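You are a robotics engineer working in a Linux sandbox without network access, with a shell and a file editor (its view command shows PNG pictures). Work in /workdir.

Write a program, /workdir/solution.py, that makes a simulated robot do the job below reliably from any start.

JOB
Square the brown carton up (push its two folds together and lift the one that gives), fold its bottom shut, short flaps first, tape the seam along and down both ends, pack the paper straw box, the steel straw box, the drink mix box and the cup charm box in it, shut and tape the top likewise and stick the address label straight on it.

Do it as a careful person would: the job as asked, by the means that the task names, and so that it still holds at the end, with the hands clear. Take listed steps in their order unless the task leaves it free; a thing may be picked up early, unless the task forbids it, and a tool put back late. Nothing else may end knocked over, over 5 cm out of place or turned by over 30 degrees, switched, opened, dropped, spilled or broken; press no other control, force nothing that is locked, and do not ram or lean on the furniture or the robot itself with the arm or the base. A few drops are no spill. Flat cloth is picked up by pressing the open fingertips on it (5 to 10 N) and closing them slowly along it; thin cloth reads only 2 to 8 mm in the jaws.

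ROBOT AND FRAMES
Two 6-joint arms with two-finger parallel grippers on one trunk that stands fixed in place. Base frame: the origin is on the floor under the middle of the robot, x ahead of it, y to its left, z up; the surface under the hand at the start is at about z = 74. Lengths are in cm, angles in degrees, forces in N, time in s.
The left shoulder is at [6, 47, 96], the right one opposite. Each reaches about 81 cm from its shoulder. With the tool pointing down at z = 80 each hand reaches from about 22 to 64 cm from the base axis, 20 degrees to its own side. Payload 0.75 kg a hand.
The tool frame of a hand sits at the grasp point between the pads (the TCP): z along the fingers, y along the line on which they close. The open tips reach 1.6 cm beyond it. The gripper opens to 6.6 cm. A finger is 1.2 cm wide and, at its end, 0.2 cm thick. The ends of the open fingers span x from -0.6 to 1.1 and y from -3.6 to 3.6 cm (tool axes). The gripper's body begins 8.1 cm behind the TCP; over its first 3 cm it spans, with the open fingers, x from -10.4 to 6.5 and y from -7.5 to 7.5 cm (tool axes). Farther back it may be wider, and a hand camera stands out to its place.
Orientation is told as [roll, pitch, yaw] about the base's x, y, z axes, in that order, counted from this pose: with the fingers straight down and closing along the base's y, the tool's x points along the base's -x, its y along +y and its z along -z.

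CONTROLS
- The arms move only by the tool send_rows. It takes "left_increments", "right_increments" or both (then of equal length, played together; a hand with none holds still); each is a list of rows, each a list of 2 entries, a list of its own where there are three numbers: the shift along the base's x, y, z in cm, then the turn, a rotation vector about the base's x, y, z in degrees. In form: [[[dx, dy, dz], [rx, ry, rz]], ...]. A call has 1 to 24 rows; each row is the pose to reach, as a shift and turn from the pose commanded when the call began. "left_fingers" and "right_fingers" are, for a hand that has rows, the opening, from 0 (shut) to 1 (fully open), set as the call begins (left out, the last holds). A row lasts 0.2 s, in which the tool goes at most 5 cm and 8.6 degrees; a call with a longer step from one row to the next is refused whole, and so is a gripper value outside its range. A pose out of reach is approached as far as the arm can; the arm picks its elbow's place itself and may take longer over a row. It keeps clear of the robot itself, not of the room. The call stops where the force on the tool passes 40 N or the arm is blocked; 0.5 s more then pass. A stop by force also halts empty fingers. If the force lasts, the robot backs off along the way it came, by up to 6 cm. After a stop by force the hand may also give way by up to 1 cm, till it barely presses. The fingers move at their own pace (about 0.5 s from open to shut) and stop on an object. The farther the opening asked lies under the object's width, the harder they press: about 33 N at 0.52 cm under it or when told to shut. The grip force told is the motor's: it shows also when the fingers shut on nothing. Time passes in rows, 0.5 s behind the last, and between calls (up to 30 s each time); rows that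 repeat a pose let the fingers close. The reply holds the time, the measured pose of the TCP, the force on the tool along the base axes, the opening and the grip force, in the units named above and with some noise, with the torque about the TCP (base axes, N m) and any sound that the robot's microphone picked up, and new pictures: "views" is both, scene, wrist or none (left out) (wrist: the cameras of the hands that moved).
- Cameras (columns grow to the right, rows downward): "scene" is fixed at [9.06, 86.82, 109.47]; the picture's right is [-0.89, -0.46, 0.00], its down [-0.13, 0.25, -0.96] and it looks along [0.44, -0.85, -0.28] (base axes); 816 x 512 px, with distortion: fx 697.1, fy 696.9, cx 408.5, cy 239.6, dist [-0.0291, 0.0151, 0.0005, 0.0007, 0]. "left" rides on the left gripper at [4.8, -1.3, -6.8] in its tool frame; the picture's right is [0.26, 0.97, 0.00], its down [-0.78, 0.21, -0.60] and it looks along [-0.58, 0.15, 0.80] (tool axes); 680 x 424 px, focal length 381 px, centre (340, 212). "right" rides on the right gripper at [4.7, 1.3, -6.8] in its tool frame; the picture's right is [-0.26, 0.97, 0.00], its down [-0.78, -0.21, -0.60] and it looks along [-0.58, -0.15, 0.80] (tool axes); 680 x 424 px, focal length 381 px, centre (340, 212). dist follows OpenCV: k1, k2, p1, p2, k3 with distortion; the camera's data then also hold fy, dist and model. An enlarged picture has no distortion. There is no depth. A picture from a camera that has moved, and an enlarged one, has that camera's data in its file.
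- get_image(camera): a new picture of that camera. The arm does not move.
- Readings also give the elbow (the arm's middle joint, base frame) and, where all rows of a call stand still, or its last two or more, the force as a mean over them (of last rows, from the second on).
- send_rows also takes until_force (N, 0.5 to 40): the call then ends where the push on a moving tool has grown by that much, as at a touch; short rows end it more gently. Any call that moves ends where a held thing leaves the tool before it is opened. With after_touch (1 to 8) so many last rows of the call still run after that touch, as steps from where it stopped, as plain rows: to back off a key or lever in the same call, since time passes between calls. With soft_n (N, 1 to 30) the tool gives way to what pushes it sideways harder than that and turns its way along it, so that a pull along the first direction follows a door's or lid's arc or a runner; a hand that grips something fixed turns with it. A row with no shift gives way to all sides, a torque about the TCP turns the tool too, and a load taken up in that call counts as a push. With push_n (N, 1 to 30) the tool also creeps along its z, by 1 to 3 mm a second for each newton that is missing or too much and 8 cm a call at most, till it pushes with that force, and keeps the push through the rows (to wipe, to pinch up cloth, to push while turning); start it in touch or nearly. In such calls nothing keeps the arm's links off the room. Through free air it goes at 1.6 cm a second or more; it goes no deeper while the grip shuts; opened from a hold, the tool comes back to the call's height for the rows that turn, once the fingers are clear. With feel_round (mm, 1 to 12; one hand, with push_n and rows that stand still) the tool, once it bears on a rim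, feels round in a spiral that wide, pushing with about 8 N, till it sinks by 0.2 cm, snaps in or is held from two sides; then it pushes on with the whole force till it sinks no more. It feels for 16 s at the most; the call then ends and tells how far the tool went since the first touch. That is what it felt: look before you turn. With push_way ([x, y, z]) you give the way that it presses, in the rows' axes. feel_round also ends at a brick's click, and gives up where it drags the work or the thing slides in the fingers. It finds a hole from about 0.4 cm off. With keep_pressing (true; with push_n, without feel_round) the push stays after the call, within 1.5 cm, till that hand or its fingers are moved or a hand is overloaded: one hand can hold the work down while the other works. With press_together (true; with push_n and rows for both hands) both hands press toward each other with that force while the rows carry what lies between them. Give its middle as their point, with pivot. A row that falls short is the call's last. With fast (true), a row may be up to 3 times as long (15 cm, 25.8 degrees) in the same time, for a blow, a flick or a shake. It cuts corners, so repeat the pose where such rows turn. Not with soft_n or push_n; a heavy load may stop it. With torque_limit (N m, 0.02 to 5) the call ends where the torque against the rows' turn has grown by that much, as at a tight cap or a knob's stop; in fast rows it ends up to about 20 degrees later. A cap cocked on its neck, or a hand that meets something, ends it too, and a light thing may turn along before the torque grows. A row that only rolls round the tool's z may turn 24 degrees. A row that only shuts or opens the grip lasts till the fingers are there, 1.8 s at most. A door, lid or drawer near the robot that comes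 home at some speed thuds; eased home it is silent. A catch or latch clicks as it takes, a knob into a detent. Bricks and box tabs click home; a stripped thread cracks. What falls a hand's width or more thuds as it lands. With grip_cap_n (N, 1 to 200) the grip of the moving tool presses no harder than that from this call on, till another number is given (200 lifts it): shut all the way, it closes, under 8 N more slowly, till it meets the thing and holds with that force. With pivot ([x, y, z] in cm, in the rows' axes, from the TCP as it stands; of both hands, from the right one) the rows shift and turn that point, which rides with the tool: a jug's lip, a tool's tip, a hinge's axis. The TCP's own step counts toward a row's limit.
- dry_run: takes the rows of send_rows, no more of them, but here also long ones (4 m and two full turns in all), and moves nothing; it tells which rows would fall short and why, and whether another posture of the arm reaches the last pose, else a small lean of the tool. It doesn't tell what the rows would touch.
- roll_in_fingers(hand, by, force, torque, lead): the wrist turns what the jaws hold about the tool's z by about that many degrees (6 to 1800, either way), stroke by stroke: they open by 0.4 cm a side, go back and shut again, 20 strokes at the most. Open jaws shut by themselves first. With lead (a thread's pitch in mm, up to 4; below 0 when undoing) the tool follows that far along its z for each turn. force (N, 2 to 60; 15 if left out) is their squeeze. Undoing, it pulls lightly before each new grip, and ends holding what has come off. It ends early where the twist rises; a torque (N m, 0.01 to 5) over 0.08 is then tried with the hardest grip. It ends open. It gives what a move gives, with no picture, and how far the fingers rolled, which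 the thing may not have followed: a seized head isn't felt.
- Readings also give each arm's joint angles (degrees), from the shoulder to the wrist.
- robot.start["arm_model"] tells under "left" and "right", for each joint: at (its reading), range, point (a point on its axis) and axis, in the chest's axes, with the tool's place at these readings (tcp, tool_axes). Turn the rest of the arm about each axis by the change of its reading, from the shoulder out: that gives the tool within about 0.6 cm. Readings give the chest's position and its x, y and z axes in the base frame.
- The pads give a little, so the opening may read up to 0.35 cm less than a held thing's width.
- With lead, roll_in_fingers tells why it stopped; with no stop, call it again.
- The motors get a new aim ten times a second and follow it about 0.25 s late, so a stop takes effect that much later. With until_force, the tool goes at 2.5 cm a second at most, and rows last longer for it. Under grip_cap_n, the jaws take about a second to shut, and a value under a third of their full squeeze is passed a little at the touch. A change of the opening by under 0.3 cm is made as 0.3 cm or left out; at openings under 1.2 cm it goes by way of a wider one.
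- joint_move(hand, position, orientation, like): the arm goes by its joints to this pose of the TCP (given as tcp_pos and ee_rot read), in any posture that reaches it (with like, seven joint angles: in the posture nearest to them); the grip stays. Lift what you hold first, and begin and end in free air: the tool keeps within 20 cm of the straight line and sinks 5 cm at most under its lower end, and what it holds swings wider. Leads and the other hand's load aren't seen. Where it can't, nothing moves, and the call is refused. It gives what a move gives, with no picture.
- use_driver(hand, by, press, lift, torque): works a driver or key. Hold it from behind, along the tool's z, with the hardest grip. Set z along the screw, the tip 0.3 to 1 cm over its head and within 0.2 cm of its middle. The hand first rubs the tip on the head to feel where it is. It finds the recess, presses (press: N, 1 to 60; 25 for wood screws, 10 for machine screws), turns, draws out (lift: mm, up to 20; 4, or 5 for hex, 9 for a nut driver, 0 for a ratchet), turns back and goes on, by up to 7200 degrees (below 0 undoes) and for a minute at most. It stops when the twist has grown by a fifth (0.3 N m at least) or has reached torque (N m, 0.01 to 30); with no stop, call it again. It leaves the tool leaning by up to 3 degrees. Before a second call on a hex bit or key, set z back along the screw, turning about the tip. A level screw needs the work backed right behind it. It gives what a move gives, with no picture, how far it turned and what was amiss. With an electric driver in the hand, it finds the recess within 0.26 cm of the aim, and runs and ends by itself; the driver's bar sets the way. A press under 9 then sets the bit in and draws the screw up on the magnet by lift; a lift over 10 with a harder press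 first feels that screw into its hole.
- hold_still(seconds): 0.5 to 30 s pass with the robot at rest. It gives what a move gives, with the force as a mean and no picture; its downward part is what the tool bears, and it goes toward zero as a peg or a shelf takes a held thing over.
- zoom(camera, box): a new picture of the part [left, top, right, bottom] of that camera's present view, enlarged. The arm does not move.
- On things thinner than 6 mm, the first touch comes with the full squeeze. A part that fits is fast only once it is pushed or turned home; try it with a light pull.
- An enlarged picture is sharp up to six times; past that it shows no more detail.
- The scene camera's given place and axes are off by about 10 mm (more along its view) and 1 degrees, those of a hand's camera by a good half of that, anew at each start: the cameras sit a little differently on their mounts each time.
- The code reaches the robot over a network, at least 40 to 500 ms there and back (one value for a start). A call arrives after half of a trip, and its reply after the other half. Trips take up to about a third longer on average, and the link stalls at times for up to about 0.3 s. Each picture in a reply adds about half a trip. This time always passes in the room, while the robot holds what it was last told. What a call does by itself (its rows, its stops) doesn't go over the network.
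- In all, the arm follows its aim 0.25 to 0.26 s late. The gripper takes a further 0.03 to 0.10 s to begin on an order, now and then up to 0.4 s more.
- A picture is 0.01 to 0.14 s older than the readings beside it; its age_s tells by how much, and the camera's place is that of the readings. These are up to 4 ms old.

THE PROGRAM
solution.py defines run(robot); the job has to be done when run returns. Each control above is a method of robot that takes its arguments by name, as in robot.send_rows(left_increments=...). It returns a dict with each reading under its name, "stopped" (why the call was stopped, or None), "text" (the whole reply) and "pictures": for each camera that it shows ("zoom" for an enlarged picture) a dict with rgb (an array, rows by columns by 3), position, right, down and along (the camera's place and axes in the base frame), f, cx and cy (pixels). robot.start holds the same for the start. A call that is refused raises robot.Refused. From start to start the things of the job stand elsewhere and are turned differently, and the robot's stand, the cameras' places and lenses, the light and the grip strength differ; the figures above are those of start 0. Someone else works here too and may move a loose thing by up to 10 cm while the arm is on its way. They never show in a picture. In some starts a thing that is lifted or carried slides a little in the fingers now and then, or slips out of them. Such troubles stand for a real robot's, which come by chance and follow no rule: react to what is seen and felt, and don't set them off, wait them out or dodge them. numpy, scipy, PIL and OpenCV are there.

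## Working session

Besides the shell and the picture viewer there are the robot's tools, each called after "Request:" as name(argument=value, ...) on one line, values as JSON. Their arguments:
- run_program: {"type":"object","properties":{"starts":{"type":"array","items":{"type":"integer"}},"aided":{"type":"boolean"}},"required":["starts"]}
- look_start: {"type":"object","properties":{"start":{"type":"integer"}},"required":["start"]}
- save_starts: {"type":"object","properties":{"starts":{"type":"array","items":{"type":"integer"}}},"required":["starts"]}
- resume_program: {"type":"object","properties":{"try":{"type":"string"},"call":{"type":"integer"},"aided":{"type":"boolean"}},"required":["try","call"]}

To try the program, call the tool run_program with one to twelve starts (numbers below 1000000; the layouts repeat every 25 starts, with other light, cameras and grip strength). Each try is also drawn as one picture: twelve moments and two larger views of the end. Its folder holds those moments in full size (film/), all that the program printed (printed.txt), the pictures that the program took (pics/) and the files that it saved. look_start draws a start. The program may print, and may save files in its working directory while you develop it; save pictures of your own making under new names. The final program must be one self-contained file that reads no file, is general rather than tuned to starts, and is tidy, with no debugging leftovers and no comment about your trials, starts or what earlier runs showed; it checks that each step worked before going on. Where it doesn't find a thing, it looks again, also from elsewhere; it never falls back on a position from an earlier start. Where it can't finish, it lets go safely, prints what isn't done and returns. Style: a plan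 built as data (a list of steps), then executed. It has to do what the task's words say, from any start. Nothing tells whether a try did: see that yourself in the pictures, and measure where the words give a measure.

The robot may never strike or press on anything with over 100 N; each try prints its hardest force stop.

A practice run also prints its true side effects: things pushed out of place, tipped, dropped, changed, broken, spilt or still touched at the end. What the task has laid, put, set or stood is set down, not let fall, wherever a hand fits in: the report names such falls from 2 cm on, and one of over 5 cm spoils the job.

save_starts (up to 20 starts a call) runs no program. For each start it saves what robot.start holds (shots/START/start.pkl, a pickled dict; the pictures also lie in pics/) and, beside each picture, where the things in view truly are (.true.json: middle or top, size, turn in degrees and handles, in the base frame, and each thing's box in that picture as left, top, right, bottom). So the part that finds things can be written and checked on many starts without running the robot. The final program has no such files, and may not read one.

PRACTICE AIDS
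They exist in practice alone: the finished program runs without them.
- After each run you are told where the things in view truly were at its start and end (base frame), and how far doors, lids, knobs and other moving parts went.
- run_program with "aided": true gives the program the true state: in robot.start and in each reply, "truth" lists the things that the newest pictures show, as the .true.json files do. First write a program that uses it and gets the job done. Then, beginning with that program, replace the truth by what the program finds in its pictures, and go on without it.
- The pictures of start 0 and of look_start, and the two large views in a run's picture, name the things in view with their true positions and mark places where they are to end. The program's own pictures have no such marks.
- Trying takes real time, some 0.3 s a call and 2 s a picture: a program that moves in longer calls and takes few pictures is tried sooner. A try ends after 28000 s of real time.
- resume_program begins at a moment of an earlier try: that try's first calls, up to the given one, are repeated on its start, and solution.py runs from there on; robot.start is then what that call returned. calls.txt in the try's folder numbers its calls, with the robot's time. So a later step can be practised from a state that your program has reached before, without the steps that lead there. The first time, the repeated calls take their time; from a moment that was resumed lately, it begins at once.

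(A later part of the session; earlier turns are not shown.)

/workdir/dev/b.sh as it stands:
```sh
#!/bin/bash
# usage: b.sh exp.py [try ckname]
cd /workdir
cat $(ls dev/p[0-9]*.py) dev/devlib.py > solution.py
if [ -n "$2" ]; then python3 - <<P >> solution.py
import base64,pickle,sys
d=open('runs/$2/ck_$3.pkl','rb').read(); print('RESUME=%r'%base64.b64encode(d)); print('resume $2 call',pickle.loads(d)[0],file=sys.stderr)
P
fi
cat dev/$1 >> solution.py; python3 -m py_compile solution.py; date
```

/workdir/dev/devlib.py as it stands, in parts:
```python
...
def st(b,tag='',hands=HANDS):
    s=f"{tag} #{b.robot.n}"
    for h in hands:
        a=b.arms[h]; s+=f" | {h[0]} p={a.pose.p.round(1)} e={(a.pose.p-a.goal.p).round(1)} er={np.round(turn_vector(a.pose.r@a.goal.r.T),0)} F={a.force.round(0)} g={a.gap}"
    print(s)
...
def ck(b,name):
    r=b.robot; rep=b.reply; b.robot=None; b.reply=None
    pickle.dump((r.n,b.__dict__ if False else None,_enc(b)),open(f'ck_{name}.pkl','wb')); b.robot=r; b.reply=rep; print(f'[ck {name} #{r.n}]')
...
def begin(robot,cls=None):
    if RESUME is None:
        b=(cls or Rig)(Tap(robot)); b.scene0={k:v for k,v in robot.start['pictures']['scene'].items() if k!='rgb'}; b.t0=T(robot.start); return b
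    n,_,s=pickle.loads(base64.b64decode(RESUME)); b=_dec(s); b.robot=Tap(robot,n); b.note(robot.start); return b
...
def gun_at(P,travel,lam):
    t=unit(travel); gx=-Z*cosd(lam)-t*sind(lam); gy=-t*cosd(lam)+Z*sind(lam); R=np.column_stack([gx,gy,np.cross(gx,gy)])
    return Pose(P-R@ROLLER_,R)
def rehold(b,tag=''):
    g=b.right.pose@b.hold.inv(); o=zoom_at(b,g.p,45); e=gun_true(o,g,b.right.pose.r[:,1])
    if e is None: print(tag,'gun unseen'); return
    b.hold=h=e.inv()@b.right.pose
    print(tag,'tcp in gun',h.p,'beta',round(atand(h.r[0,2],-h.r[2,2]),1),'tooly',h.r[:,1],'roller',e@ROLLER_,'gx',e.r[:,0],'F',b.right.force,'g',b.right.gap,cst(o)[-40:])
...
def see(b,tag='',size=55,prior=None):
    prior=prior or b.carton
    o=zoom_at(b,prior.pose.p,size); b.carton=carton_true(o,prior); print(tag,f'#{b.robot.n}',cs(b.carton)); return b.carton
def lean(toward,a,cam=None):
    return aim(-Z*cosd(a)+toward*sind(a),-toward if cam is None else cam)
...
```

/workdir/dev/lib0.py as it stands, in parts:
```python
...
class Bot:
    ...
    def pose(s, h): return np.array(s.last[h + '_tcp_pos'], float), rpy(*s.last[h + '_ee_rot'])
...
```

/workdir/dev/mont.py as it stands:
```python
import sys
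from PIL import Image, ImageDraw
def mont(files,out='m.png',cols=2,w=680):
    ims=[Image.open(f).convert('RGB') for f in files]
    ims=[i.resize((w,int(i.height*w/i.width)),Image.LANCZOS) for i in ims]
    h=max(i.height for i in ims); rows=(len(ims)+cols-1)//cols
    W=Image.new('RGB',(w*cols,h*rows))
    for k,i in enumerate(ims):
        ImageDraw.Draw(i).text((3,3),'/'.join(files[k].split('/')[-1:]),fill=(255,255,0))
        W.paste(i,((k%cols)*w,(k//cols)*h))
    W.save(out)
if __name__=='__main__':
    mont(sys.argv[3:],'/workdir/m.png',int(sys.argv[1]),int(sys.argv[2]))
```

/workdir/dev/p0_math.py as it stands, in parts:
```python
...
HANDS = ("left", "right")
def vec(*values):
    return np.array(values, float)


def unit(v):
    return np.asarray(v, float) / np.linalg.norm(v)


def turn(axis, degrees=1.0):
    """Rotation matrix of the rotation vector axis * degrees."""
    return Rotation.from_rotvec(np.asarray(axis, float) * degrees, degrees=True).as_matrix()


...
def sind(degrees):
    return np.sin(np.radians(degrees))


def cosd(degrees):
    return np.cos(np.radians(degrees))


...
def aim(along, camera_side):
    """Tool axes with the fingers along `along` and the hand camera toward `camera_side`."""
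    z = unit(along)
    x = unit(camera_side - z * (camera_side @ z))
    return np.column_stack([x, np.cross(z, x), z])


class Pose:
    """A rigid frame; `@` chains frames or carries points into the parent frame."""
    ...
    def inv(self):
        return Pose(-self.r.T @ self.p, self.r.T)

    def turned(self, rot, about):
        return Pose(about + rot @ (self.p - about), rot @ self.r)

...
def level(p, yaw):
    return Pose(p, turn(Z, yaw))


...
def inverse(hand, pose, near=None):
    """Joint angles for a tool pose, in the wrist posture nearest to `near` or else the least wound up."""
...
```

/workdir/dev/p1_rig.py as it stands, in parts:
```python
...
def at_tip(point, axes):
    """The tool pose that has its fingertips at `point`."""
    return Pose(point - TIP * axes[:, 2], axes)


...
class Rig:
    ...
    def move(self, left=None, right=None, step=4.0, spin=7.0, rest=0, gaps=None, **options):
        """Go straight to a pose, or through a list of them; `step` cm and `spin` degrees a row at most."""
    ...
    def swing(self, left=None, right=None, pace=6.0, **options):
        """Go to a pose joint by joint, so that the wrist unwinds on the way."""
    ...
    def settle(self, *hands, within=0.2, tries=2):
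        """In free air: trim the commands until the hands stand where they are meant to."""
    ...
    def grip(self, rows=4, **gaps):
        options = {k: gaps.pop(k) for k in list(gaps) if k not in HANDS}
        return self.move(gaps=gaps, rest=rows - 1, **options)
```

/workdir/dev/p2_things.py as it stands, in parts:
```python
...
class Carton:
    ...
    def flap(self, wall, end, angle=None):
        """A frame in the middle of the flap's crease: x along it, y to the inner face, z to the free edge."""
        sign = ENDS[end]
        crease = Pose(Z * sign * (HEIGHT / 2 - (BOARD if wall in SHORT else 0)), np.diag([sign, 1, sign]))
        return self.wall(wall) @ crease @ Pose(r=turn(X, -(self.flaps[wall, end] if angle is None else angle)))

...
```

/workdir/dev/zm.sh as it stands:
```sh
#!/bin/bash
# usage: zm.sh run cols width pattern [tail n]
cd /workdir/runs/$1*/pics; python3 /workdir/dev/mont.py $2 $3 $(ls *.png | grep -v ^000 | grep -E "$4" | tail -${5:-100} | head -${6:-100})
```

Request:
resume_program(try="028_start0", call=56, aided=true)

```text
start 0: the program ran to its end; ended at 149 s after 28 calls; force stops 0; side effects: parcel front bottom is still touched; picture: runs/032_start0/film.png
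truly, at the start (base frame, cm): brown carton middle [49.2, 4.8, 74.2], turned -95.0 degrees; paper straw box middle [52.5, 44.5, 76.0], turned -4.0 degrees; brown carton inside top [45.0, 5.1, 81.3], turned -95.0 degrees; steel straw box middle [52.0, 37.3, 75.6], turned -4.0 degrees; drink mix box middle [56.7, 29.6, 76.2], turned -4.0 degrees; cup charm box middle [46.3, 30.3, 75.9], turned -4.0 degrees; address label middle [59.3, -26.8, 81.5], turned -80.0 degrees; brown carton back bottom flap middle [39.7, -8.4, 75.1], turned to 0.0 degrees (shut 90.0, open 0.0); brown carton right bottom flap middle [39.8, -12.0, 74.4], turned to -0.0 degrees (shut 90.0, open 0.0); brown carton front bottom flap middle [40.8, 5.5, 74.2], turned to 0.0 degrees (shut 90.0, open 0.0); brown carton left bottom flap middle [41.5, 9.0, 74.8], turned to 0.0 degrees (shut 90.0, open 0.0); white goods tray middle [52.0, 37.2, 74.6], turned -94.0 degrees; brown carton back wall middle [48.0, -9.1, 75.1], turned to 178.0 degrees (shut 90.0, open 0.0); brown carton left wall middle [49.5, 8.3, 74.8], turned to 2.0 degrees (shut 90.0, open 0.0); brown carton back top flap middle [56.4, -9.9, 75.1], turned to 0.0 degrees (shut 90.0, open 0.0); brown carton front top flap middle [57.5, 4.1, 74.2], turned to 0.0 degrees (shut 90.0, open 0.0)
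truly, at the end (base frame, cm): brown carton middle [31.6, 4.3, 95.6], turned -92.0 degrees; paper straw box middle [52.5, 44.5, 76.0], turned -4.0 degrees; brown carton inside top [39.6, 3.8, 97.9], turned -92.0 degrees; steel straw box middle [52.0, 37.3, 75.6], turned -4.0 degrees; drink mix box middle [56.7, 29.6, 76.2], turned -4.0 degrees; cup charm box middle [46.3, 30.3, 75.9], turned -4.0 degrees; address label middle [59.3, -26.8, 81.5], turned -80.0 degrees; brown carton front bottom flap middle [33.9, 3.9, 103.7], turned to 2.7 degrees (shut 90.0, open 0.0); brown carton right bottom flap middle [39.5, -3.6, 98.0], turned to 88.0 degrees (shut 90.0, open 0.0); brown carton left bottom flap middle [40.0, 10.7, 98.9], turned to 82.6 degrees (shut 90.0, open 0.0); brown carton back bottom flap middle [45.6, 2.9, 100.1], turned to 32.7 degrees (shut 90.0, open 0.0); brown carton right wall middle [38.1, -6.9, 93.5], turned to 87.5 degrees (shut 90.0, open 0.0); brown carton left wall middle [39.1, 14.4, 94.2], turned to 87.5 degrees (shut 90.0, open 0.0); brown carton front top flap middle [29.5, 4.6, 87.5], turned to -1.4 degrees (shut 90.0, open 0.0); brown carton back wall middle [45.5, 3.2, 92.1], turned to 92.5 degrees (shut 90.0, open 0.0); brown carton right top flap middle [36.1, -6.7, 85.8], turned to -1.3 degrees (shut 90.0, open 0.0)
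truly, parts that move: brown carton back bottom flap turns from 90 (shut) to 0 (open) degrees: 0 at the start, -1.5 to 85.1 on the way, 32.7 at the end; brown carton right bottom flap turns from 90 (shut) to 0 (open) degrees: -0 at the start, -0 to 131.8 on the way, 88 at the end; brown carton front bottom flap turns from 90 (shut) to 0 (open) degrees: 0 at the start, -1.5 to 15.7 on the way, 2.7 at the end; brown carton left bottom flap turns from 90 (shut) to 0 (open) degrees: 0 at the start, 0 to 133.4 on the way, 82.6 at the end; brown carton back wall turns from 90 (shut) to 0 (open) degrees: 178 at the start, 89.6 to 178 on the way, 92.5 at the end; brown carton left wall turns from 90 (shut) to 0 (open) degrees: 2 at the start, 2 to 90.4 on the way, 87.5 at the end; brown carton back top flap turns from 90 (shut) to 0 (open) degrees: 0 at the start, -1.4 to 13.9 on the way, -1.2 at the end; brown carton front top flap turns from 90 (shut) to 0 (open) degrees: 0 at the start, -11.4 to 1.8 on the way, -1.4 at the end
 bot(f,l,b,r)=[-2, 89, -2, 87] top=[0, 0, -1, -1] err=0.1
130 #63 | l p=[40.5  0.7 89.6] e=[ 0.1 -0.5  0.7] er=[-1. -0.  0.] F=[-7.  7.  2.] g=0.0 | r p=[ 41.  -12.9  89.4] e=[0.1 0.4 0.6] er=[ 1. -0. -0.] F=[-4. -3.  3.] g=0.0
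at 130 #64 p=[39.3 -6.3 85.9] ex=[-0.01  1.   -0.  ] ez=[ 0. -0. -1.] open=87 bot(f,l,b,r)=[-2, 121, -2, 116] top=[0, 0, -1, -1] err=0.1
150 #65 | l p=[40.2  1.3 88.7] e=[-0.3 -1.1  1. ] er=[-2. -1. -1.] F=[  9. -15.   3.] g=0.0 | r p=[ 40.5 -13.6  88.3] e=[-0.2  1.   0.6] er=[ 1. -1.  1.] F=[6. 9. 3.] g=0.0
at 150 #66 p=[39.1 -6.2 85.9] ex=[-0.01  1.    0.  ] ez=[ 0.  0. -1.] open=87 bot(f,l,b,r)=[-2, 133, -2, 132] top=[0, 0, -1, -1] err=0.1
held #68 p=[39.1 -6.2 85.9] ex=[-0.01  1.    0.  ] ez=[ 0.  0. -1.] open=87 bot(f,l,b,r)=[-2, 133, -2, 132] top=[0, 0, -1, -1] err=0.1
rest #71 p=[39.4 -6.1 85.9] ex=[-0.01  1.   -0.  ] ez=[-0. -0. -1.] open=87 bot(f,l,b,r)=[-2, 79, -2, 78] top=[0, 0, 1, -1] err=0.1
[ck short #71]
left [array([ 64.,  19.,  96.,  17.,  21., -22.]), array([ 55.,  29.,  87.,  33.,  24., -43.])]
right [array([ 30.,  34.,  71.,  46.,  59., -79.]), array([ 35.,  24.,  96.,  54.,  46., -90.])]
pre #73 | l p=[28.7 -4.7 95.8] e=[0.1 0.  0. ] er=[ 0. -0. -0.] F=[-0. -3.  4.] g=0.0 | r p=[49.9 -7.5 95.9] e=[0.1 0.  0.2] er=[-0. -1.  0.] F=[0. 0. 3.] g=0.0
pre #74 p=[39.4 -6.1 85.9] ex=[-0.01  1.   -0.  ] ez=[-0. -0. -1.] open=87 bot(f,l,b,r)=[-2, 79, -2, 78] top=[1, 0, 1, -1] err=0.1
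30 #75 | l p=[32.7 -5.4 96.7] e=[-1.3 -0.6  0.3] er=[-0.  0. -2.] F=[-11.  10.   1.] g=0.0 | r p=[45.9 -8.5 96.9] e=[ 1.4 -1.   0.5] er=[ 0. -1. -2.] F=[16.  5. -0.] g=0.0
at 30 #76 p=[39.5 -6.8 85.9] ex=[0.12 0.99 0.  ] ez=[ 0.  0. -1.] open=90 bot(f,l,b,r)=[12, 79, 13, 78] top=[1, 0, 1, -1] err=0.1
70 #77 | l p=[32.6 -6.9 95. ] e=[-3.9 -2.2  1.1] er=[-1.  1. -4.] F=[-17.  11.   8.] g=0.0 | r p=[45.5 -9.2 97. ] e=[ 3.6 -1.6  3.1] er=[ 3. -4. -5.] F=[21.  5. 12.] g=0.0
at 70 #78 p=[39.6 -7.3 85.9] ex=[0.15 0.99 0.  ] ez=[-0.  0. -1.] open=90 bot(f,l,b,r)=[15, 80, 17, 79] top=[2, 0, 1, -1] err=0.1
100 #79 | l p=[33.7 -7.1 94.8] e=[-3.2 -2.4  3.6] er=[-3. -2. -4.] F=[-14.  11.  24.] g=0.0 | r p=[46.5 -9.3 97. ] e=[ 4.9 -1.8  5.8] er=[ 5. -6. -6.] F=[14. -3. 33.] g=0.0
at 100 #80 p=[40.6 -7.5 85.8] ex=[0.15 0.99 0.  ] ez=[-0.  0. -1.] open=90 bot(f,l,b,r)=[16, 80, 18, 79] top=[-7, 0, 9, -1] err=0.1
rest #84 p=[38.6  3.7 93.8] ex=[0.04 1.   0.03] ez=[-0.24  0.04 -0.97] open=88 bot(f,l,b,r)=[3, 83, 33, 88] top=[-1, 0, 9, -1] err=0.1
[ck long #84]
```

```bash
cd /workdir; head -9 runs/032_start0/printed.txt | cut -c1-200; dev/zm.sh 032 3 500 zoom 9
```

```text
100 #61 | l p=[41.5  0.8 92.1] e=[1.2 0.4 1. ] er=[-1. -1.  1.] F=[-6.  9.  4.] g=0.0 | r p=[ 41.3 -12.6  91.7] e=[0.3 0.  0.5] er=[ 0. -1. -1.] F=[-6. -6.  3.] g=0.0
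at 100 #62 p=[39.5 -6.3 85.9] ex=[-0.01  1.    0.  ] ez=[ 0.  0. -1.] open=87 bot(f,l,b,r)=[-2, 89, -2, 87] top=[0, 0, -1, -1] err=0.1
130 #63 | l p=[40.5  0.7 89.6] e=[ 0.1 -0.5  0.7] er=[-1. -0.  0.] F=[-7.  7.  2.] g=0.0 | r p=[ 41.  -12.9  89.4] e=[0.1 0.4 0.6] er=[ 1. -0. -0.] F=[-4. -3.  3.] g=0.0
at 130 #64 p=[39.3 -6.3 85.9] ex=[-0.01  1.   -0.  ] ez=[ 0. -0. -1.] open=87 bot(f,l,b,r)=[-2, 121, -2, 116] top=[0, 0, -1, -1] err=0.1
150 #65 | l p=[40.2  1.3 88.7] e=[-0.3 -1.1  1. ] er=[-2. -1. -1.] F=[  9. -15.   3.] g=0.0 | r p=[ 40.5 -13.6  88.3] e=[-0.2  1.   0.6] er=[ 1. -1.  1.] F=[6. 9. 3.] g=0.0
at 150 #66 p=[39.1 -6.2 85.9] ex=[-0.01  1.    0.  ] ez=[ 0.  0. -1.] open=87 bot(f,l,b,r)=[-2, 133, -2, 132] top=[0, 0, -1, -1] err=0.1
held #68 p=[39.1 -6.2 85.9] ex=[-0.01  1.    0.  ] ez=[ 0.  0. -1.] open=87 bot(f,l,b,r)=[-2, 133, -2, 132] top=[0, 0, -1, -1] err=0.1
rest #71 p=[39.4 -6.1 85.9] ex=[-0.01  1.   -0.  ] ez=[-0. -0. -1.] open=87 bot(f,l,b,r)=[-2, 79, -2, 78] top=[0, 0, 1, -1] err=0.1
[ck short #71]
```

View /workdir/m.png

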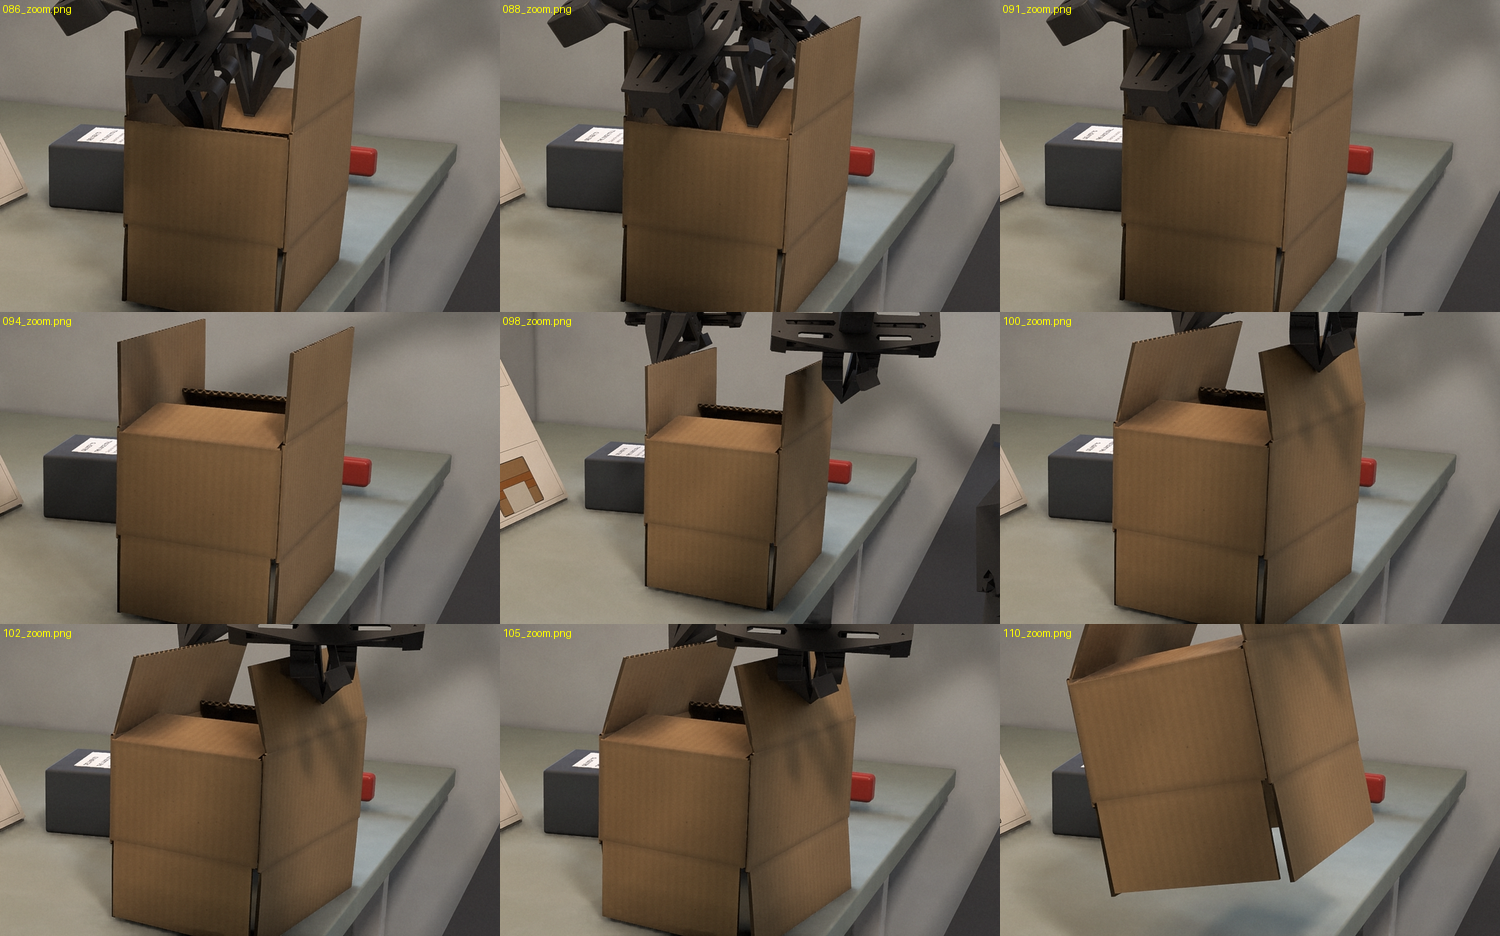

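```bash
cd /workdir
cat > dev/e14.py <<'E'
def run(robot):
    b=begin(robot); c=b.carton; ex,ey,_=c.pose.r.T
    def pinch(a,back=0,r=4.6):
        F=c.flap('front','bottom',a); out=F.r[:,2]
        along=unit(-ex-.15*out)
        return Pose(F.p+out*r+ex*9.8-along*back,aim(along,out))
    mid=c.pose@vec(0,2.3,-4.62)
    wedge=lambda D: at_tip(mid-D*Z,aim(-Z,-ey))
    print([inverse('left',pinch(a)).round() for a in (0,40,80)],inverse('right',wedge(2)).round())
    b.swing(left=pinch(0,6),right=wedge(-9),gaps=dict(left=3,right=6.6)); b.settle(*HANDS); st(b,'pre')
    b.move(left=pinch(0),step=2,rest=1); b.grip(left=0); st(b,'pinch'); see(b,'pinch',45)
    b.move(right=wedge(1.5),step=1.5,rest=1); st(b,'wedge'); see(b,'wedge',45)
    b.move(left=[pinch(a) for a in range(5,51,5)],rest=1); st(b,'50'); see(b,'50',45)
    b.move(right=wedge(-9),step=2); see(b,'out',45)
    b.move(left=[pinch(a) for a in range(55,76,5)],rest=1); st(b,'75'); see(b,'75',45)
    def pull(a,r=5):
        F=c.flap('back','bottom',a)
        return at_tip(F@vec(0,-.7+.4*sind(a),r),lean(ex,40))
    b.swing(right=pull(-35)+7*Z,gaps=dict(right=0)); b.move(right=pull(-30))
    for lo,top in ((-10,40),(50,100)):
        b.move(right=[pull(a) for a in range(lo,top+1,10)],step=1.5,rest=1); st(b,top); see(b,f'at {top}',45)
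    b.grip(left=2); b.move(left=pinch(65,5),step=2); see(b,'let go',45)
    b.move(right=[pull(a) for a in range(100,39,-10)]+[pull(40)+vec(0,-6,6)],step=2); see(b,'rest',45)
    ck(b,'long')
E
dev/b.sh e14.py 032_start0 short
```

```text
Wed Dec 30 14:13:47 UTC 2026resume 032_start0 call 71
```

Request:
resume_program(try="032_start0", call=71, aided=true)

```text
start 0: the program ran to its end; ended at 164 s after 24 calls; force stops 0; side effects: none; picture: runs/033_start0/film.png
truly, at the start (base frame, cm): brown carton middle [49.2, 4.8, 74.2], turned -95.0 degrees; paper straw box middle [52.5, 44.5, 76.0], turned -4.0 degrees; brown carton inside top [45.0, 5.1, 81.3], turned -95.0 degrees; steel straw box middle [52.0, 37.3, 75.6], turned -4.0 degrees; drink mix box middle [56.7, 29.6, 76.2], turned -4.0 degrees; cup charm box middle [46.3, 30.3, 75.9], turned -4.0 degrees; address label middle [59.3, -26.8, 81.5], turned -80.0 degrees; brown carton back bottom flap middle [39.7, -8.4, 75.1], turned to 0.0 degrees (shut 90.0, open 0.0); brown carton right bottom flap middle [39.8, -12.0, 74.4], turned to -0.0 degrees (shut 90.0, open 0.0); brown carton front bottom flap middle [40.8, 5.5, 74.2], turned to 0.0 degrees (shut 90.0, open 0.0); brown carton left bottom flap middle [41.5, 9.0, 74.8], turned to 0.0 degrees (shut 90.0, open 0.0); white goods tray middle [52.0, 37.2, 74.6], turned -94.0 degrees; brown carton back wall middle [48.0, -9.1, 75.1], turned to 178.0 degrees (shut 90.0, open 0.0); brown carton left wall middle [49.5, 8.3, 74.8], turned to 2.0 degrees (shut 90.0, open 0.0); brown carton back top flap middle [56.4, -9.9, 75.1], turned to 0.0 degrees (shut 90.0, open 0.0); brown carton front top flap middle [57.5, 4.1,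 74.2], turned to 0.0 degrees (shut 90.0, open 0.0)
truly, at the end (base frame, cm): brown carton middle [28.3, -3.4, 85.9], turned -101.0 degrees; paper straw box middle [52.5, 44.5, 76.0], turned -4.0 degrees; brown carton inside top [35.4, -4.8, 90.1], turned -101.0 degrees; steel straw box middle [52.0, 37.3, 75.6], turned -4.0 degrees; drink mix box middle [56.7, 29.6, 76.2], turned -4.0 degrees; cup charm box middle [46.3, 30.3, 75.9], turned -4.0 degrees; address label middle [59.3, -26.8, 81.5], turned -80.0 degrees; brown carton left bottom flap middle [36.7, 2.1, 90.5], turned to 87.0 degrees (shut 90.0, open 0.0); brown carton left wall middle [37.4, 5.5, 85.9], turned to 88.8 degrees (shut 90.0, open 0.0); brown carton back bottom flap middle [41.4, -6.3, 94.1], turned to 17.0 degrees (shut 90.0, open 0.0); brown carton front bottom flap middle [30.6, -3.9, 93.4], turned to 41.2 degrees (shut 90.0, open 0.0); brown carton left top flap middle [37.4, 5.5, 77.9], turned to 0.0 degrees (shut 90.0, open 0.0); brown carton right bottom flap middle [34.0, -12.0, 90.7], turned to 84.6 degrees (shut 90.0, open 0.0); brown carton back wall middle [42.4, -6.5, 85.9], turned to 91.2 degrees (shut 90.0, open 0.0); brown carton right wall middle [33.3, -15.4, 85.9], turned to 88.8 degrees (shut 90.0, open 0.0); brown carton front top flap middle [28.4, -3.4, 77.5], turned to 1.5 degrees (shut 90.0, open 0.0)
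truly, parts that move: brown carton back bottom flap turns from 90 (shut) to 0 (open) degrees: 0 at the start, -1.5 to 38.1 on the way, 17 at the end; brown carton right bottom flap turns from 90 (shut) to 0 (open) degrees: -0 at the start, -0 to 131.8 on the way, 84.6 at the end; brown carton front bottom flap turns from 90 (shut) to 0 (open) degrees: 0 at the start, -1.5 to 72.5 on the way, 41.2 at the end; brown carton left bottom flap turns from 90 (shut) to 0 (open) degrees: 0 at the start, 0 to 133.4 on the way, 87 at the end; brown carton back wall turns from 90 (shut) to 0 (open) degrees: 178 at the start, 87.4 to 178 on the way, 91.2 at the end; brown carton left wall turns from 90 (shut) to 0 (open) degrees: 2 at the start, 2 to 92.6 on the way, 88.8 at the end; brown carton back top flap turns from 90 (shut) to 0 (open) degrees: 0 at the start, -3.3 to 1.6 on the way, -1.3 at the end; brown carton front top flap turns from 90 (shut) to 0 (open) degrees: 0 at the start, 0 to 3.3 on the way, 1.5 at the end
 F=[ 5. -4. -6.] g=3.0 | r p=[ 41.8  -6.  101.1] e=[ 0.1  0.  -0. ] er=[-0. -0. -0.] F=[-13. -14.  -6.] g=6.6
pinch #75 | l p=[32.3  3.9 95.2] e=[ 0.1 -0.1 -0.1] er=[-0. -0.  0.] F=[-4.  5.  3.] g=0.23 | r p=[ 41.8  -6.  101.1] e=[ 0.1  0.  -0. ] er=[-0. -0. -0.] F=[-11. -13.  -5.] g=6.6
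pinch #76 p=[39.5 -6.2 85.9] ex=[-0.  1. -0.] ez=[-0. -0. -1.] open=87 bot(f,l,b,r)=[-1, 79, -1, 78] top=[1, 0, 1, -1] err=0.1
wedge #77 | l p=[32.3  3.9 95.2] e=[ 0.2 -0.1 -0.1] er=[-0. -0.  0.] F=[-4.  4.  2.] g=0.23 | r p=[41.8 -6.1 90.8] e=[ 0.1 -0.   0.2] er=[ 0.  0. -1.] F=[1. 2. 3.] g=6.27
wedge #78 p=[39.6 -6.1 85.9] ex=[-0.  1.  0.] ez=[-0.  0. -1.] open=87 bot(f,l,b,r)=[-1, 95, -1, 93] top=[1, 0, 1, -1] err=0.1
50 #79 | l p=[35.6  3.8 94. ] e=[-0.1 -0.2  0.3] er=[-1. -1. -1.] F=[-8.  4.  6.] g=0.24 | r p=[42.  -6.2 90.6] e=[ 0.3 -0.1  0. ] er=[ 0.  0. -1.] F=[-0.  1.  3.] g=6.28
50 #80 p=[39.7 -6.2 86. ] ex=[-0.01  1.    0.  ] ez=[-0.01  0.   -1.  ] open=87 bot(f,l,b,r)=[46, 96, -1, 94] top=[1, 0, 0, -1] err=0.1
out #82 p=[39.6 -6.3 86. ] ex=[ 0.  1. -0.] ez=[-0.01 -0.   -1.  ] open=87 bot(f,l,b,r)=[46, 88, -1, 84] top=[1, 0, 1, -1] err=0.1
75 #83 | l p=[36.6  3.8 92.2] e=[-0.  -0.3  0.3] er=[-1. -1. -1.] F=[-8.  3.  6.] g=0.24 | r p=[ 41.8  -6.3 101.2] e=[ 0.1 -0.2  0.1] er=[ 0.  0. -1.] F=[-13. -14.  -6.] g=6.6
75 #84 p=[39.7 -6.3 85.9] ex=[-0.  1.  0.] ez=[ 0.  0. -1.] open=87 bot(f,l,b,r)=[72, 89, -1, 88] top=[1, 0, 2, -1] err=0.1
40 #87 | l p=[36.3  3.7 92.2] e=[-0.3 -0.3  0.3] er=[-1. -1. -1.] F=[-6.  4.  5.] g=0.23 | r p=[45.2 -8.3 96.7] e=[ 1.5 -0.8  0.7] er=[ 0. -1. -2.] F=[14.  6.  3.] g=0.0
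at 40 #88 p=[38.8 -6.6 85.9] ex=[ 0.07  1.   -0.  ] ez=[-0. -0. -1.] open=87 bot(f,l,b,r)=[72, 89, 15, 88] top=[2, 0, 1, -1] err=0.1
100 #89 | l p=[36.1  3.6 92.2] e=[-0.5 -0.5  0.3] er=[-1. -1. -2.] F=[-6.  3.  4.] g=0.23 | r p=[44.  -7.9 93.5] e=[ 2.4 -0.4  2.1] er=[ 2. -3. -3.] F=[12.  2. 15.] g=0.0
at 100 #90 p=[38.4 -6.6 85.9] ex=[0.08 1.   0.  ] ez=[ 0.  0. -1.] open=88 bot(f,l,b,r)=[72, 89, 38, 88] top=[3, 0, -2, -1] err=0.1
   >> #91 left hand out of reach, approached as far as the arm can: row 1 (row 1: the arm can't take that pose from this posture; short by 0.0 cm and 3.0 degrees)
let go #93 p=[36.6 -6.  85.9] ex=[0.22 0.98 0.  ] ez=[-0.  0. -1.] open=88 bot(f,l,b,r)=[41, 88, 27, 86] top=[3, 0, -3, -1] err=0.1
rest #95 p=[35.3 -5.  85.9] ex=[ 0.19  0.98 -0.  ] ez=[-0. -0. -1.] open=89 bot(f,l,b,r)=[41, 87, 17, 85] top=[2, 0, -3, -1] err=0.1
[ck long #95]
```

```bash
cd /workdir; head -7 runs/033_start0/printed.txt | cut -c1-200; dev/zm.sh 033 3 500 zoom 9
```

```text
[array([ 42.,  21., 121., 120.,  58.,  33.]), array([ 37.,  28., 112., 111.,  65.,  77.]), array([ 35.,  37., 106., -69., -73., -66.])] [49. 42. 56.  0. 82. 49.]
pre #73 | l p=[32.2 10.  96.1] e=[ 0.1  0.1 -0.1] er=[ 0.  0. -0.] F=[ 5. -4. -6.] g=3.0 | r p=[ 41.8  -6.  101.1] e=[ 0.1  0.  -0. ] er=[-0. -0. -0.] F=[-13. -14.  -6.] g=6.6
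pinch #75 | l p=[32.3  3.9 95.2] e=[ 0.1 -0.1 -0.1] er=[-0. -0.  0.] F=[-4.  5.  3.] g=0.23 | r p=[ 41.8  -6.  101.1] e=[ 0.1  0.  -0. ] er=[-0. -0. -0.] F=[-11. -13.  -5.] g=6.6
pinch #76 p=[39.5 -6.2 85.9] ex=[-0.  1. -0.] ez=[-0. -0. -1.] open=87 bot(f,l,b,r)=[-1, 79, -1, 78] top=[1, 0, 1, -1] err=0.1
wedge #77 | l p=[32.3  3.9 95.2] e=[ 0.2 -0.1 -0.1] er=[-0. -0.  0.] F=[-4.  4.  2.] g=0.23 | r p=[41.8 -6.1 90.8] e=[ 0.1 -0.   0.2] er=[ 0.  0. -1.] F=[1. 2. 3.] g=6.27
wedge #78 p=[39.6 -6.1 85.9] ex=[-0.  1.  0.] ez=[-0.  0. -1.] open=87 bot(f,l,b,r)=[-1, 95, -1, 93] top=[1, 0, 1, -1] err=0.1
50 #79 | l p=[35.6  3.8 94. ] e=[-0.1 -0.2  0.3] er=[-1. -1. -1.] F=[-8.  4.  6.] g=0.24 | r p=[42.  -6.2 90.6] e=[ 0.3 -0.1  0. ] er=[ 0.  0. -1.] F=[-0.  1.  3.] g=6.28
```

View /workdir/m.png

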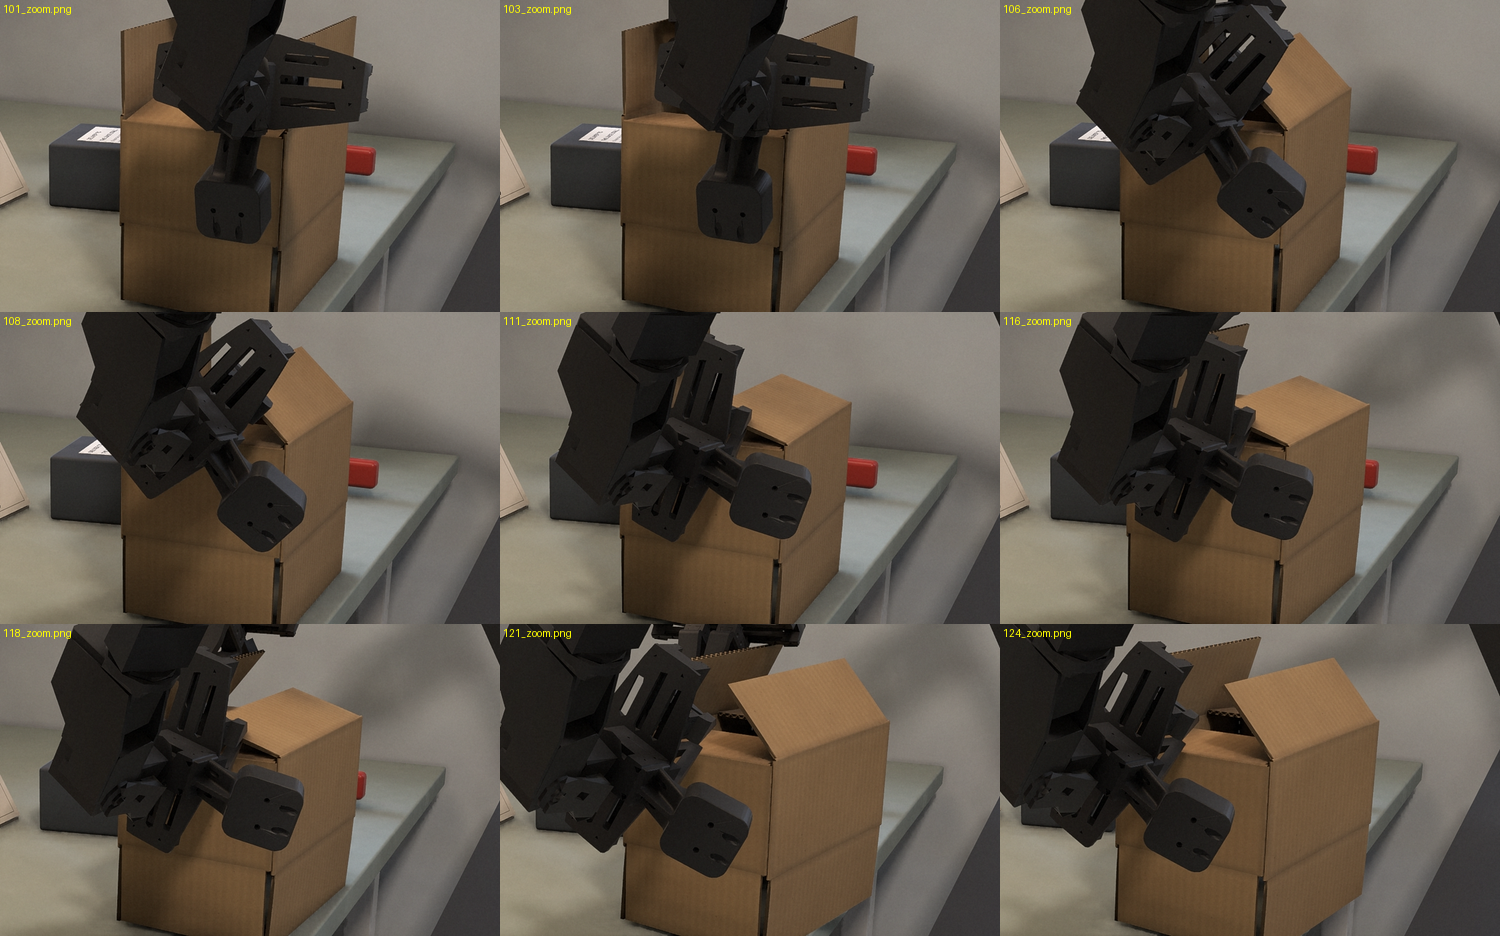

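```bash
cd /workdir
cat dev/e4.py; cat dev/e5.py; ls runs/017_start0/pics | head -30
```

```text
def run(robot):
    b=begin(robot)
    if RESUME is None:
        G=level([50.9,-44.6,76.9],-2)
        hold=Pose([-9.5,-1.83,-0.3],aim(-Z,-X))   # tool in gun frame
        g=(G@hold); g=g.turned(turn(Z,3.5),g.p)
        b.swing(right=g+10*Z); b.move(right=g+5*Z,rest=1,gaps=dict(right=5)); b.settle('right')
        b.move(right=g,step=2,rest=1); b.grip(right=0); st(b,'shut',['right'])
        b.hold=G.inv()@b.right.pose
        nose=G@vec(14.5,-5,-2.9)
        for a in (15,30,45,55):
            p=g.turned(turn(G.r[:,1],a),nose).p
            b.move(right=Pose(p,g.r),step=1.5,rest=1); rehold(b,a)
        top=Pose(p+12*Z-8*X,g.r)
        b.move(right=top,step=2,rest=3); rehold(b,'up')
        b.move(right=top.turned(turn(Y,-40),top.p),spin=4,rest=3); rehold(b,'pitch')
        ck(b,'up')
    P=vec(45,-3,75.3+1.25)
    L=at_tip(vec(43,9,74.3),aim(vec(0,-.6,-1),-X))
    b.move(right=gun_at(P+8*Z,-Y,45)@b.hold,left=L+8*Z,rest=2,gaps=dict(left=0)); b.settle('right'); rehold(b,'over')
    b.move(right=gun_at(P+2*Z,-Y,45)@b.hold,left=L-.5*Z,rest=2,step=2); b.settle('right'); rehold(b,'near')
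    ck(b,'near')
    def see(tag,P):
        st(b,tag,['right']); print('    tq',b.right.torque); o=zoom_at(b,P,25); g=gun_true(o,b.right.pose@b.hold.inv(),b.right.pose.r[:,1]); print('    roller',None if g is None else g@ROLLER_,cst(o)[-40:])
    for dz in (0,-1):
        b.move(right=gun_at(P+dz*Z,-Y,45)@b.hold,step=1,rest=3); see(dz,P)
    for dy in (3,6,10):
        b.move(right=gun_at(P-Z-dy*Y,-Y,45)@b.hold,step=1,rest=0); see(dy,P-dy*Y/2)
    ck(b,'laid')
    b.move(right=gun_at(P+4*Z-12*Y,-Y,45)@b.hold,step=1,rest=0); see('lift',P-8*Y)
def run(robot):
    b=begin(robot)
    P=vec(49.5,8,74.9+1.25)
    b.move(left=b.left.goal+20*Z+5*Y,right=gun_at(P+5*Z-14*Y,-Y,35)@b.hold,step=2); st(b); print(b.right.torque)
    zoom_at(b,P-5*Y,30)
000_left.json
000_left.png
000_right.json
000_right.png
000_scene.json
000_scene.png
010_zoom.json
010_zoom.png
012_zoom.json
012_zoom.png
015_zoom.json
015_zoom.png
017_zoom.json
017_zoom.png
019_zoom.json
019_zoom.png
022_zoom.json
022_zoom.png
027_zoom.json
027_zoom.png
032_zoom.json
032_zoom.png
034_zoom.json
034_zoom.png
036_zoom.json
036_zoom.png
039_zoom.json
039_zoom.png
041_zoom.json
041_zoom.png
```

```bash
cd /workdir; cat >> dev/devlib.py <<'E'
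def take_gun(b):
    t=b.t0['red tape gun']; G=level(t['centre'],t['yaw'])
    hold=Pose([-9.5,-1.83,-0.3],aim(-Z,-X))
    g=(G@hold); g=g.turned(turn(Z,3.5),g.p)
    b.swing(right=g+14*Z); b.move(right=g+5*Z,rest=1,gaps=dict(right=5)); b.settle('right')
    b.move(right=g,step=2,rest=1); b.grip(right=0); st(b,'shut',['right'])
    b.hold=G.inv()@b.right.pose
    nose=G@vec(14.5,-5,-2.9)
    way=[Pose(g.turned(turn(G.r[:,1],a),nose).p,g.r) for a in (15,30,45,55)]
    b.move(right=way,step=1.5,rest=1)
    top=Pose(way[-1].p+12*Z-8*X,g.r)
    b.move(right=top,step=2,rest=3); b.hold=Pose([-9.5,-1.83,0],turn(Y,-70)@aim(-Z,-X)); rehold(b,'up')
    b.move(right=top.turned(turn(Y,-40),top.p),spin=4,rest=3); rehold(b,'pitch')
E
cat > dev/e15.py <<'E'
def run(robot):
    b=begin(robot); c=b.carton; ex,ey,_=c.pose.r.T
    def pinch(h,a,back=0,r=4.6):
        s=1 if h=='left' else -1
        F=c.flap('front' if s>0 else 'back','bottom',a); out=F.r[:,2]
        along=unit(-s*ex-.25*out)
        return Pose(F.p+out*r+s*ex*9.8-along*back,aim(along,-out))
    mid=c.pose@vec(0,2.3,-4.62)
    wedge=lambda D: at_tip(mid-D*Z,aim(-Z,-ey))
    for h in HANDS: print([inverse(h,pinch(h,a)).round() for a in (0,40,80)])
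    b.swing(left=pinch('left',0,6),right=wedge(-9),gaps=dict(left=3.5,right=6.6)); b.settle(*HANDS)
    b.move(left=pinch('left',0),step=2,rest=1); b.grip(left=0)
    b.move(right=wedge(1.5),step=1.5,rest=1)
    b.move(left=[pinch('left',a) for a in range(5,51,5)],rest=1)
    b.move(right=wedge(-9),step=2)
    b.move(left=[pinch('left',a) for a in range(55,76,5)],rest=1); see(b,'75',45)
    b.swing(right=pinch('right',0,8)+4*Z,gaps=dict(right=3.5)); b.move(right=pinch('right',0,5),rest=1); b.settle('right')
    b.move(right=pinch('right',0),step=2,rest=1); b.grip(right=0); st(b,'pinch')
    b.move(right=[pinch('right',a) for a in range(5,79,5)],rest=12); st(b,'75'); see(b,'75',45)
    b.move(**{h:[pinch(h,a) for a in range(70,44,-5)] for h in HANDS}); b.grip(left=3,right=3)
    b.move(**{h:pinch(h,45,6) for h in HANDS},step=2); b.move(left=b.left.goal+vec(0,5,10),right=b.right.goal+vec(0,-5,10)); c=see(b,'rest',45)
    ck(b,'long')
    take_gun(b)
    ck(b,'gun')
    def holder(head,z,ln=50,y=-5):
        return at_tip(c.pose@vec(y,0,-4.98-z),lean(-ex*sind(head)+ey*cosd(head),ln))
    b.swing(left=holder(90,8),gaps=dict(left=6.6)); b.settle('left')
    b.move(left=holder(90,-.3),step=1.5,rest=1); st(b,'held',['left']); see(b,'held',45)
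    b.move(left=[holder(hd,-.5) for hd in (70,50,35)],rest=1); st(b,'turned',['left']); c=see(b,'turned',45)
    ck(b,'held')
    for lam in (0,10,20): print(inverse('right',gun_at(c.pose@vec(10.86+1.25,0,-.5),-ex,lam)@b.hold).round())
E
dev/b.sh e15.py 032_start0 short
```

```text
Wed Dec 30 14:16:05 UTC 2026resume 032_start0 call 71
```

Request:
resume_program(try="032_start0", call=71, aided=true)

```text
start 0: the program crashed; ended at 169 s after 23 calls; force stops 0; side effects: none; picture: runs/034_start0/film.png
truly, at the start (base frame, cm): brown carton middle [49.2, 4.8, 74.2], turned -95.0 degrees; paper straw box middle [52.5, 44.5, 76.0], turned -4.0 degrees; brown carton inside top [45.0, 5.1, 81.3], turned -95.0 degrees; steel straw box middle [52.0, 37.3, 75.6], turned -4.0 degrees; drink mix box middle [56.7, 29.6, 76.2], turned -4.0 degrees; cup charm box middle [46.3, 30.3, 75.9], turned -4.0 degrees; address label middle [59.3, -26.8, 81.5], turned -80.0 degrees; brown carton back bottom flap middle [39.7, -8.4, 75.1], turned to 0.0 degrees (shut 90.0, open 0.0); brown carton right bottom flap middle [39.8, -12.0, 74.4], turned to -0.0 degrees (shut 90.0, open 0.0); brown carton front bottom flap middle [40.8, 5.5, 74.2], turned to 0.0 degrees (shut 90.0, open 0.0); brown carton left bottom flap middle [41.5, 9.0, 74.8], turned to 0.0 degrees (shut 90.0, open 0.0); white goods tray middle [52.0, 37.2, 74.6], turned -94.0 degrees; brown carton back wall middle [48.0, -9.1, 75.1], turned to 178.0 degrees (shut 90.0, open 0.0); brown carton left wall middle [49.5, 8.3, 74.8], turned to 2.0 degrees (shut 90.0, open 0.0); brown carton back top flap middle [56.4, -9.9, 75.1], turned to 0.0 degrees (shut 90.0, open 0.0); brown carton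 front top flap middle [57.5, 4.1, 74.2], turned to 0.0 degrees (shut 90.0, open 0.0)
truly, at the end (base frame, cm): brown carton middle [34.4, -6.2, 85.9], turned -89.0 degrees; paper straw box middle [52.5, 44.5, 76.0], turned -4.0 degrees; brown carton inside top [41.6, -6.0, 90.1], turned -89.0 degrees; steel straw box middle [52.0, 37.3, 75.6], turned -4.0 degrees; drink mix box middle [56.7, 29.6, 76.2], turned -4.0 degrees; cup charm box middle [46.3, 30.3, 75.9], turned -4.0 degrees; address label middle [59.3, -26.8, 81.5], turned -80.0 degrees; brown carton left bottom flap middle [41.4, 0.8, 90.4], turned to 88.1 degrees (shut 90.0, open 0.0); brown carton left wall middle [41.4, 4.4, 85.9], turned to 87.8 degrees (shut 90.0, open 0.0); brown carton right bottom flap middle [41.9, -13.4, 90.7], turned to 83.8 degrees (shut 90.0, open 0.0); brown carton front bottom flap middle [36.8, -6.1, 93.4], turned to 41.4 degrees (shut 90.0, open 0.0); brown carton right wall middle [41.9, -17.0, 85.9], turned to 87.8 degrees (shut 90.0, open 0.0); brown carton back bottom flap middle [48.4, -6.4, 94.3], turned to 7.2 degrees (shut 90.0, open 0.0); brown carton left top flap middle [41.4, 4.4, 77.9], turned to 0.0 degrees (shut 90.0, open 0.0); brown carton back wall middle [48.8, -6.4, 85.9], turned to 92.2 degrees (shut 90.0, open 0.0); brown carton right top flap middle [41.8, -17.1, 77.9], turned to -1.3 degrees (shut 90.0, open 0.0)
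truly, parts that move: brown carton back bottom flap turns from 90 (shut) to 0 (open) degrees: 0 at the start, -1.5 to 30.6 on the way, 7.2 at the end; brown carton right bottom flap turns from 90 (shut) to 0 (open) degrees: -0 at the start, -0 to 92.3 on the way, 83.8 at the end; brown carton front bottom flap turns from 90 (shut) to 0 (open) degrees: 0 at the start, -1.5 to 72.6 on the way, 41.4 at the end; brown carton left bottom flap turns from 90 (shut) to 0 (open) degrees: 0 at the start, 0 to 95.4 on the way, 88.1 at the end; brown carton back wall turns from 90 (shut) to 0 (open) degrees: 178 at the start, 92.2 to 178 on the way, 92.2 at the end; brown carton left wall turns from 90 (shut) to 0 (open) degrees: 2 at the start, 2 to 87.8 on the way, 87.8 at the end; brown carton back top flap turns from 90 (shut) to 0 (open) degrees: 0 at the start, -0.2 to 0.6 on the way, -0.2 at the end; brown carton front top flap turns from 90 (shut) to 0 (open) degrees: 0 at the start, -0.5 to 1.1 on the way, 0.4 at the end
[array([ 42.,  19., 120., -65., -52.,  39.]), array([ 36.,  28., 109., 103.,  63., -96.]), array([ 34.,  39., 102., 104.,  75., -62.])]
[array([  16.,   28.,  102.,   89.,   69., -128.]), array([ 18.,  24., 117., -76., -65.,  -2.]), array([ 20.,  30., 124., -61., -73., -57.])]
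75 #81 p=[39.4 -6.2 86. ] ex=[-0.    1.   -0.01] ez=[-0.   -0.01 -1.  ] open=87 bot(f,l,b,r)=[72, 89, -1, 88] top=[1, 0, 1, -1] err=0.1
pinch #86 | l p=[37.1  4.  92.2] e=[0.5 0.  0.3] er=[-1. -0.  0.] F=[-4.  2.  4.] g=0.24 | r p=[ 46.5 -15.8  95.4] e=[-0.1  0.4  0.1] er=[ 0. -1.  1.] F=[-10.  -3.   3.] g=0.26
   >> #87 right hand out of reach, approached as far as the arm can: row 8 (row 8: joint 6 at its end (1 is at the shoulder); short by 0.5 cm and 5.0 degrees)
75 #88 | l p=[37.2  4.2 92. ] e=[0.7 0.1 0.1] er=[-1. -0.  0.] F=[-2.  2.  3.] g=0.24 | r p=[ 43.6 -15.7  94.7] e=[1.4 0.5 2.8] er=[-1. 40.  1.] F=[ 7.  2. -0.] g=0.32
75 #89 p=[40.2 -5.8 85.9] ex=[-0.02  1.   -0.  ] ez=[ 0. -0. -1.] open=87 bot(f,l,b,r)=[73, 89, 31, 88] top=[1, 0, 1, -1] err=0.1
rest #94 p=[41.6 -6.3 85.9] ex=[-0.02  1.   -0.  ] ez=[-0. -0. -1.] open=88 bot(f,l,b,r)=[41, 88, 7, 84] top=[1, 0, 1, -1] err=0.1
[ck long #94]
Traceback (most recent call last):
  File "solution.py", line 477, in run
    take_gun(b)
    ~~~~~~~~^^^
  File "solution.py", line 442, in take_gun
    t=b.t0['red tape gun']; G=level(t['centre'],t['yaw'])
      ~~~~^^^^^^^^^^^^^^^^
KeyError: 'red tape gun'
```

```bash
cd /workdir; head -7 runs/034_start0/printed.txt | cut -c1-200; dev/zm.sh 034 3 500 zoom 6
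```

```text
[array([ 42.,  19., 120., -65., -52.,  39.]), array([ 36.,  28., 109., 103.,  63., -96.]), array([ 34.,  39., 102., 104.,  75., -62.])]
[array([  16.,   28.,  102.,   89.,   69., -128.]), array([ 18.,  24., 117., -76., -65.,  -2.]), array([ 20.,  30., 124., -61., -73., -57.])]
75 #81 p=[39.4 -6.2 86. ] ex=[-0.    1.   -0.01] ez=[-0.   -0.01 -1.  ] open=87 bot(f,l,b,r)=[72, 89, -1, 88] top=[1, 0, 1, -1] err=0.1
pinch #86 | l p=[37.1  4.  92.2] e=[0.5 0.  0.3] er=[-1. -0.  0.] F=[-4.  2.  4.] g=0.24 | r p=[ 46.5 -15.8  95.4] e=[-0.1  0.4  0.1] er=[ 0. -1.  1.] F=[-10.  -3.   3.] g=0.26
   >> #87 right hand out of reach, approached as far as the arm can: row 8 (row 8: joint 6 at its end (1 is at the shoulder); short by 0.5 cm and 5.0 degrees)
75 #88 | l p=[37.2  4.2 92. ] e=[0.7 0.1 0.1] er=[-1. -0.  0.] F=[-2.  2.  3.] g=0.24 | r p=[ 43.6 -15.7  94.7] e=[1.4 0.5 2.8] er=[-1. 40.  1.] F=[ 7.  2. -0.] g=0.32
75 #89 p=[40.2 -5.8 85.9] ex=[-0.02  1.   -0.  ] ez=[ 0. -0. -1.] open=87 bot(f,l,b,r)=[73, 89, 31, 88] top=[1, 0, 1, -1] err=0.1
```

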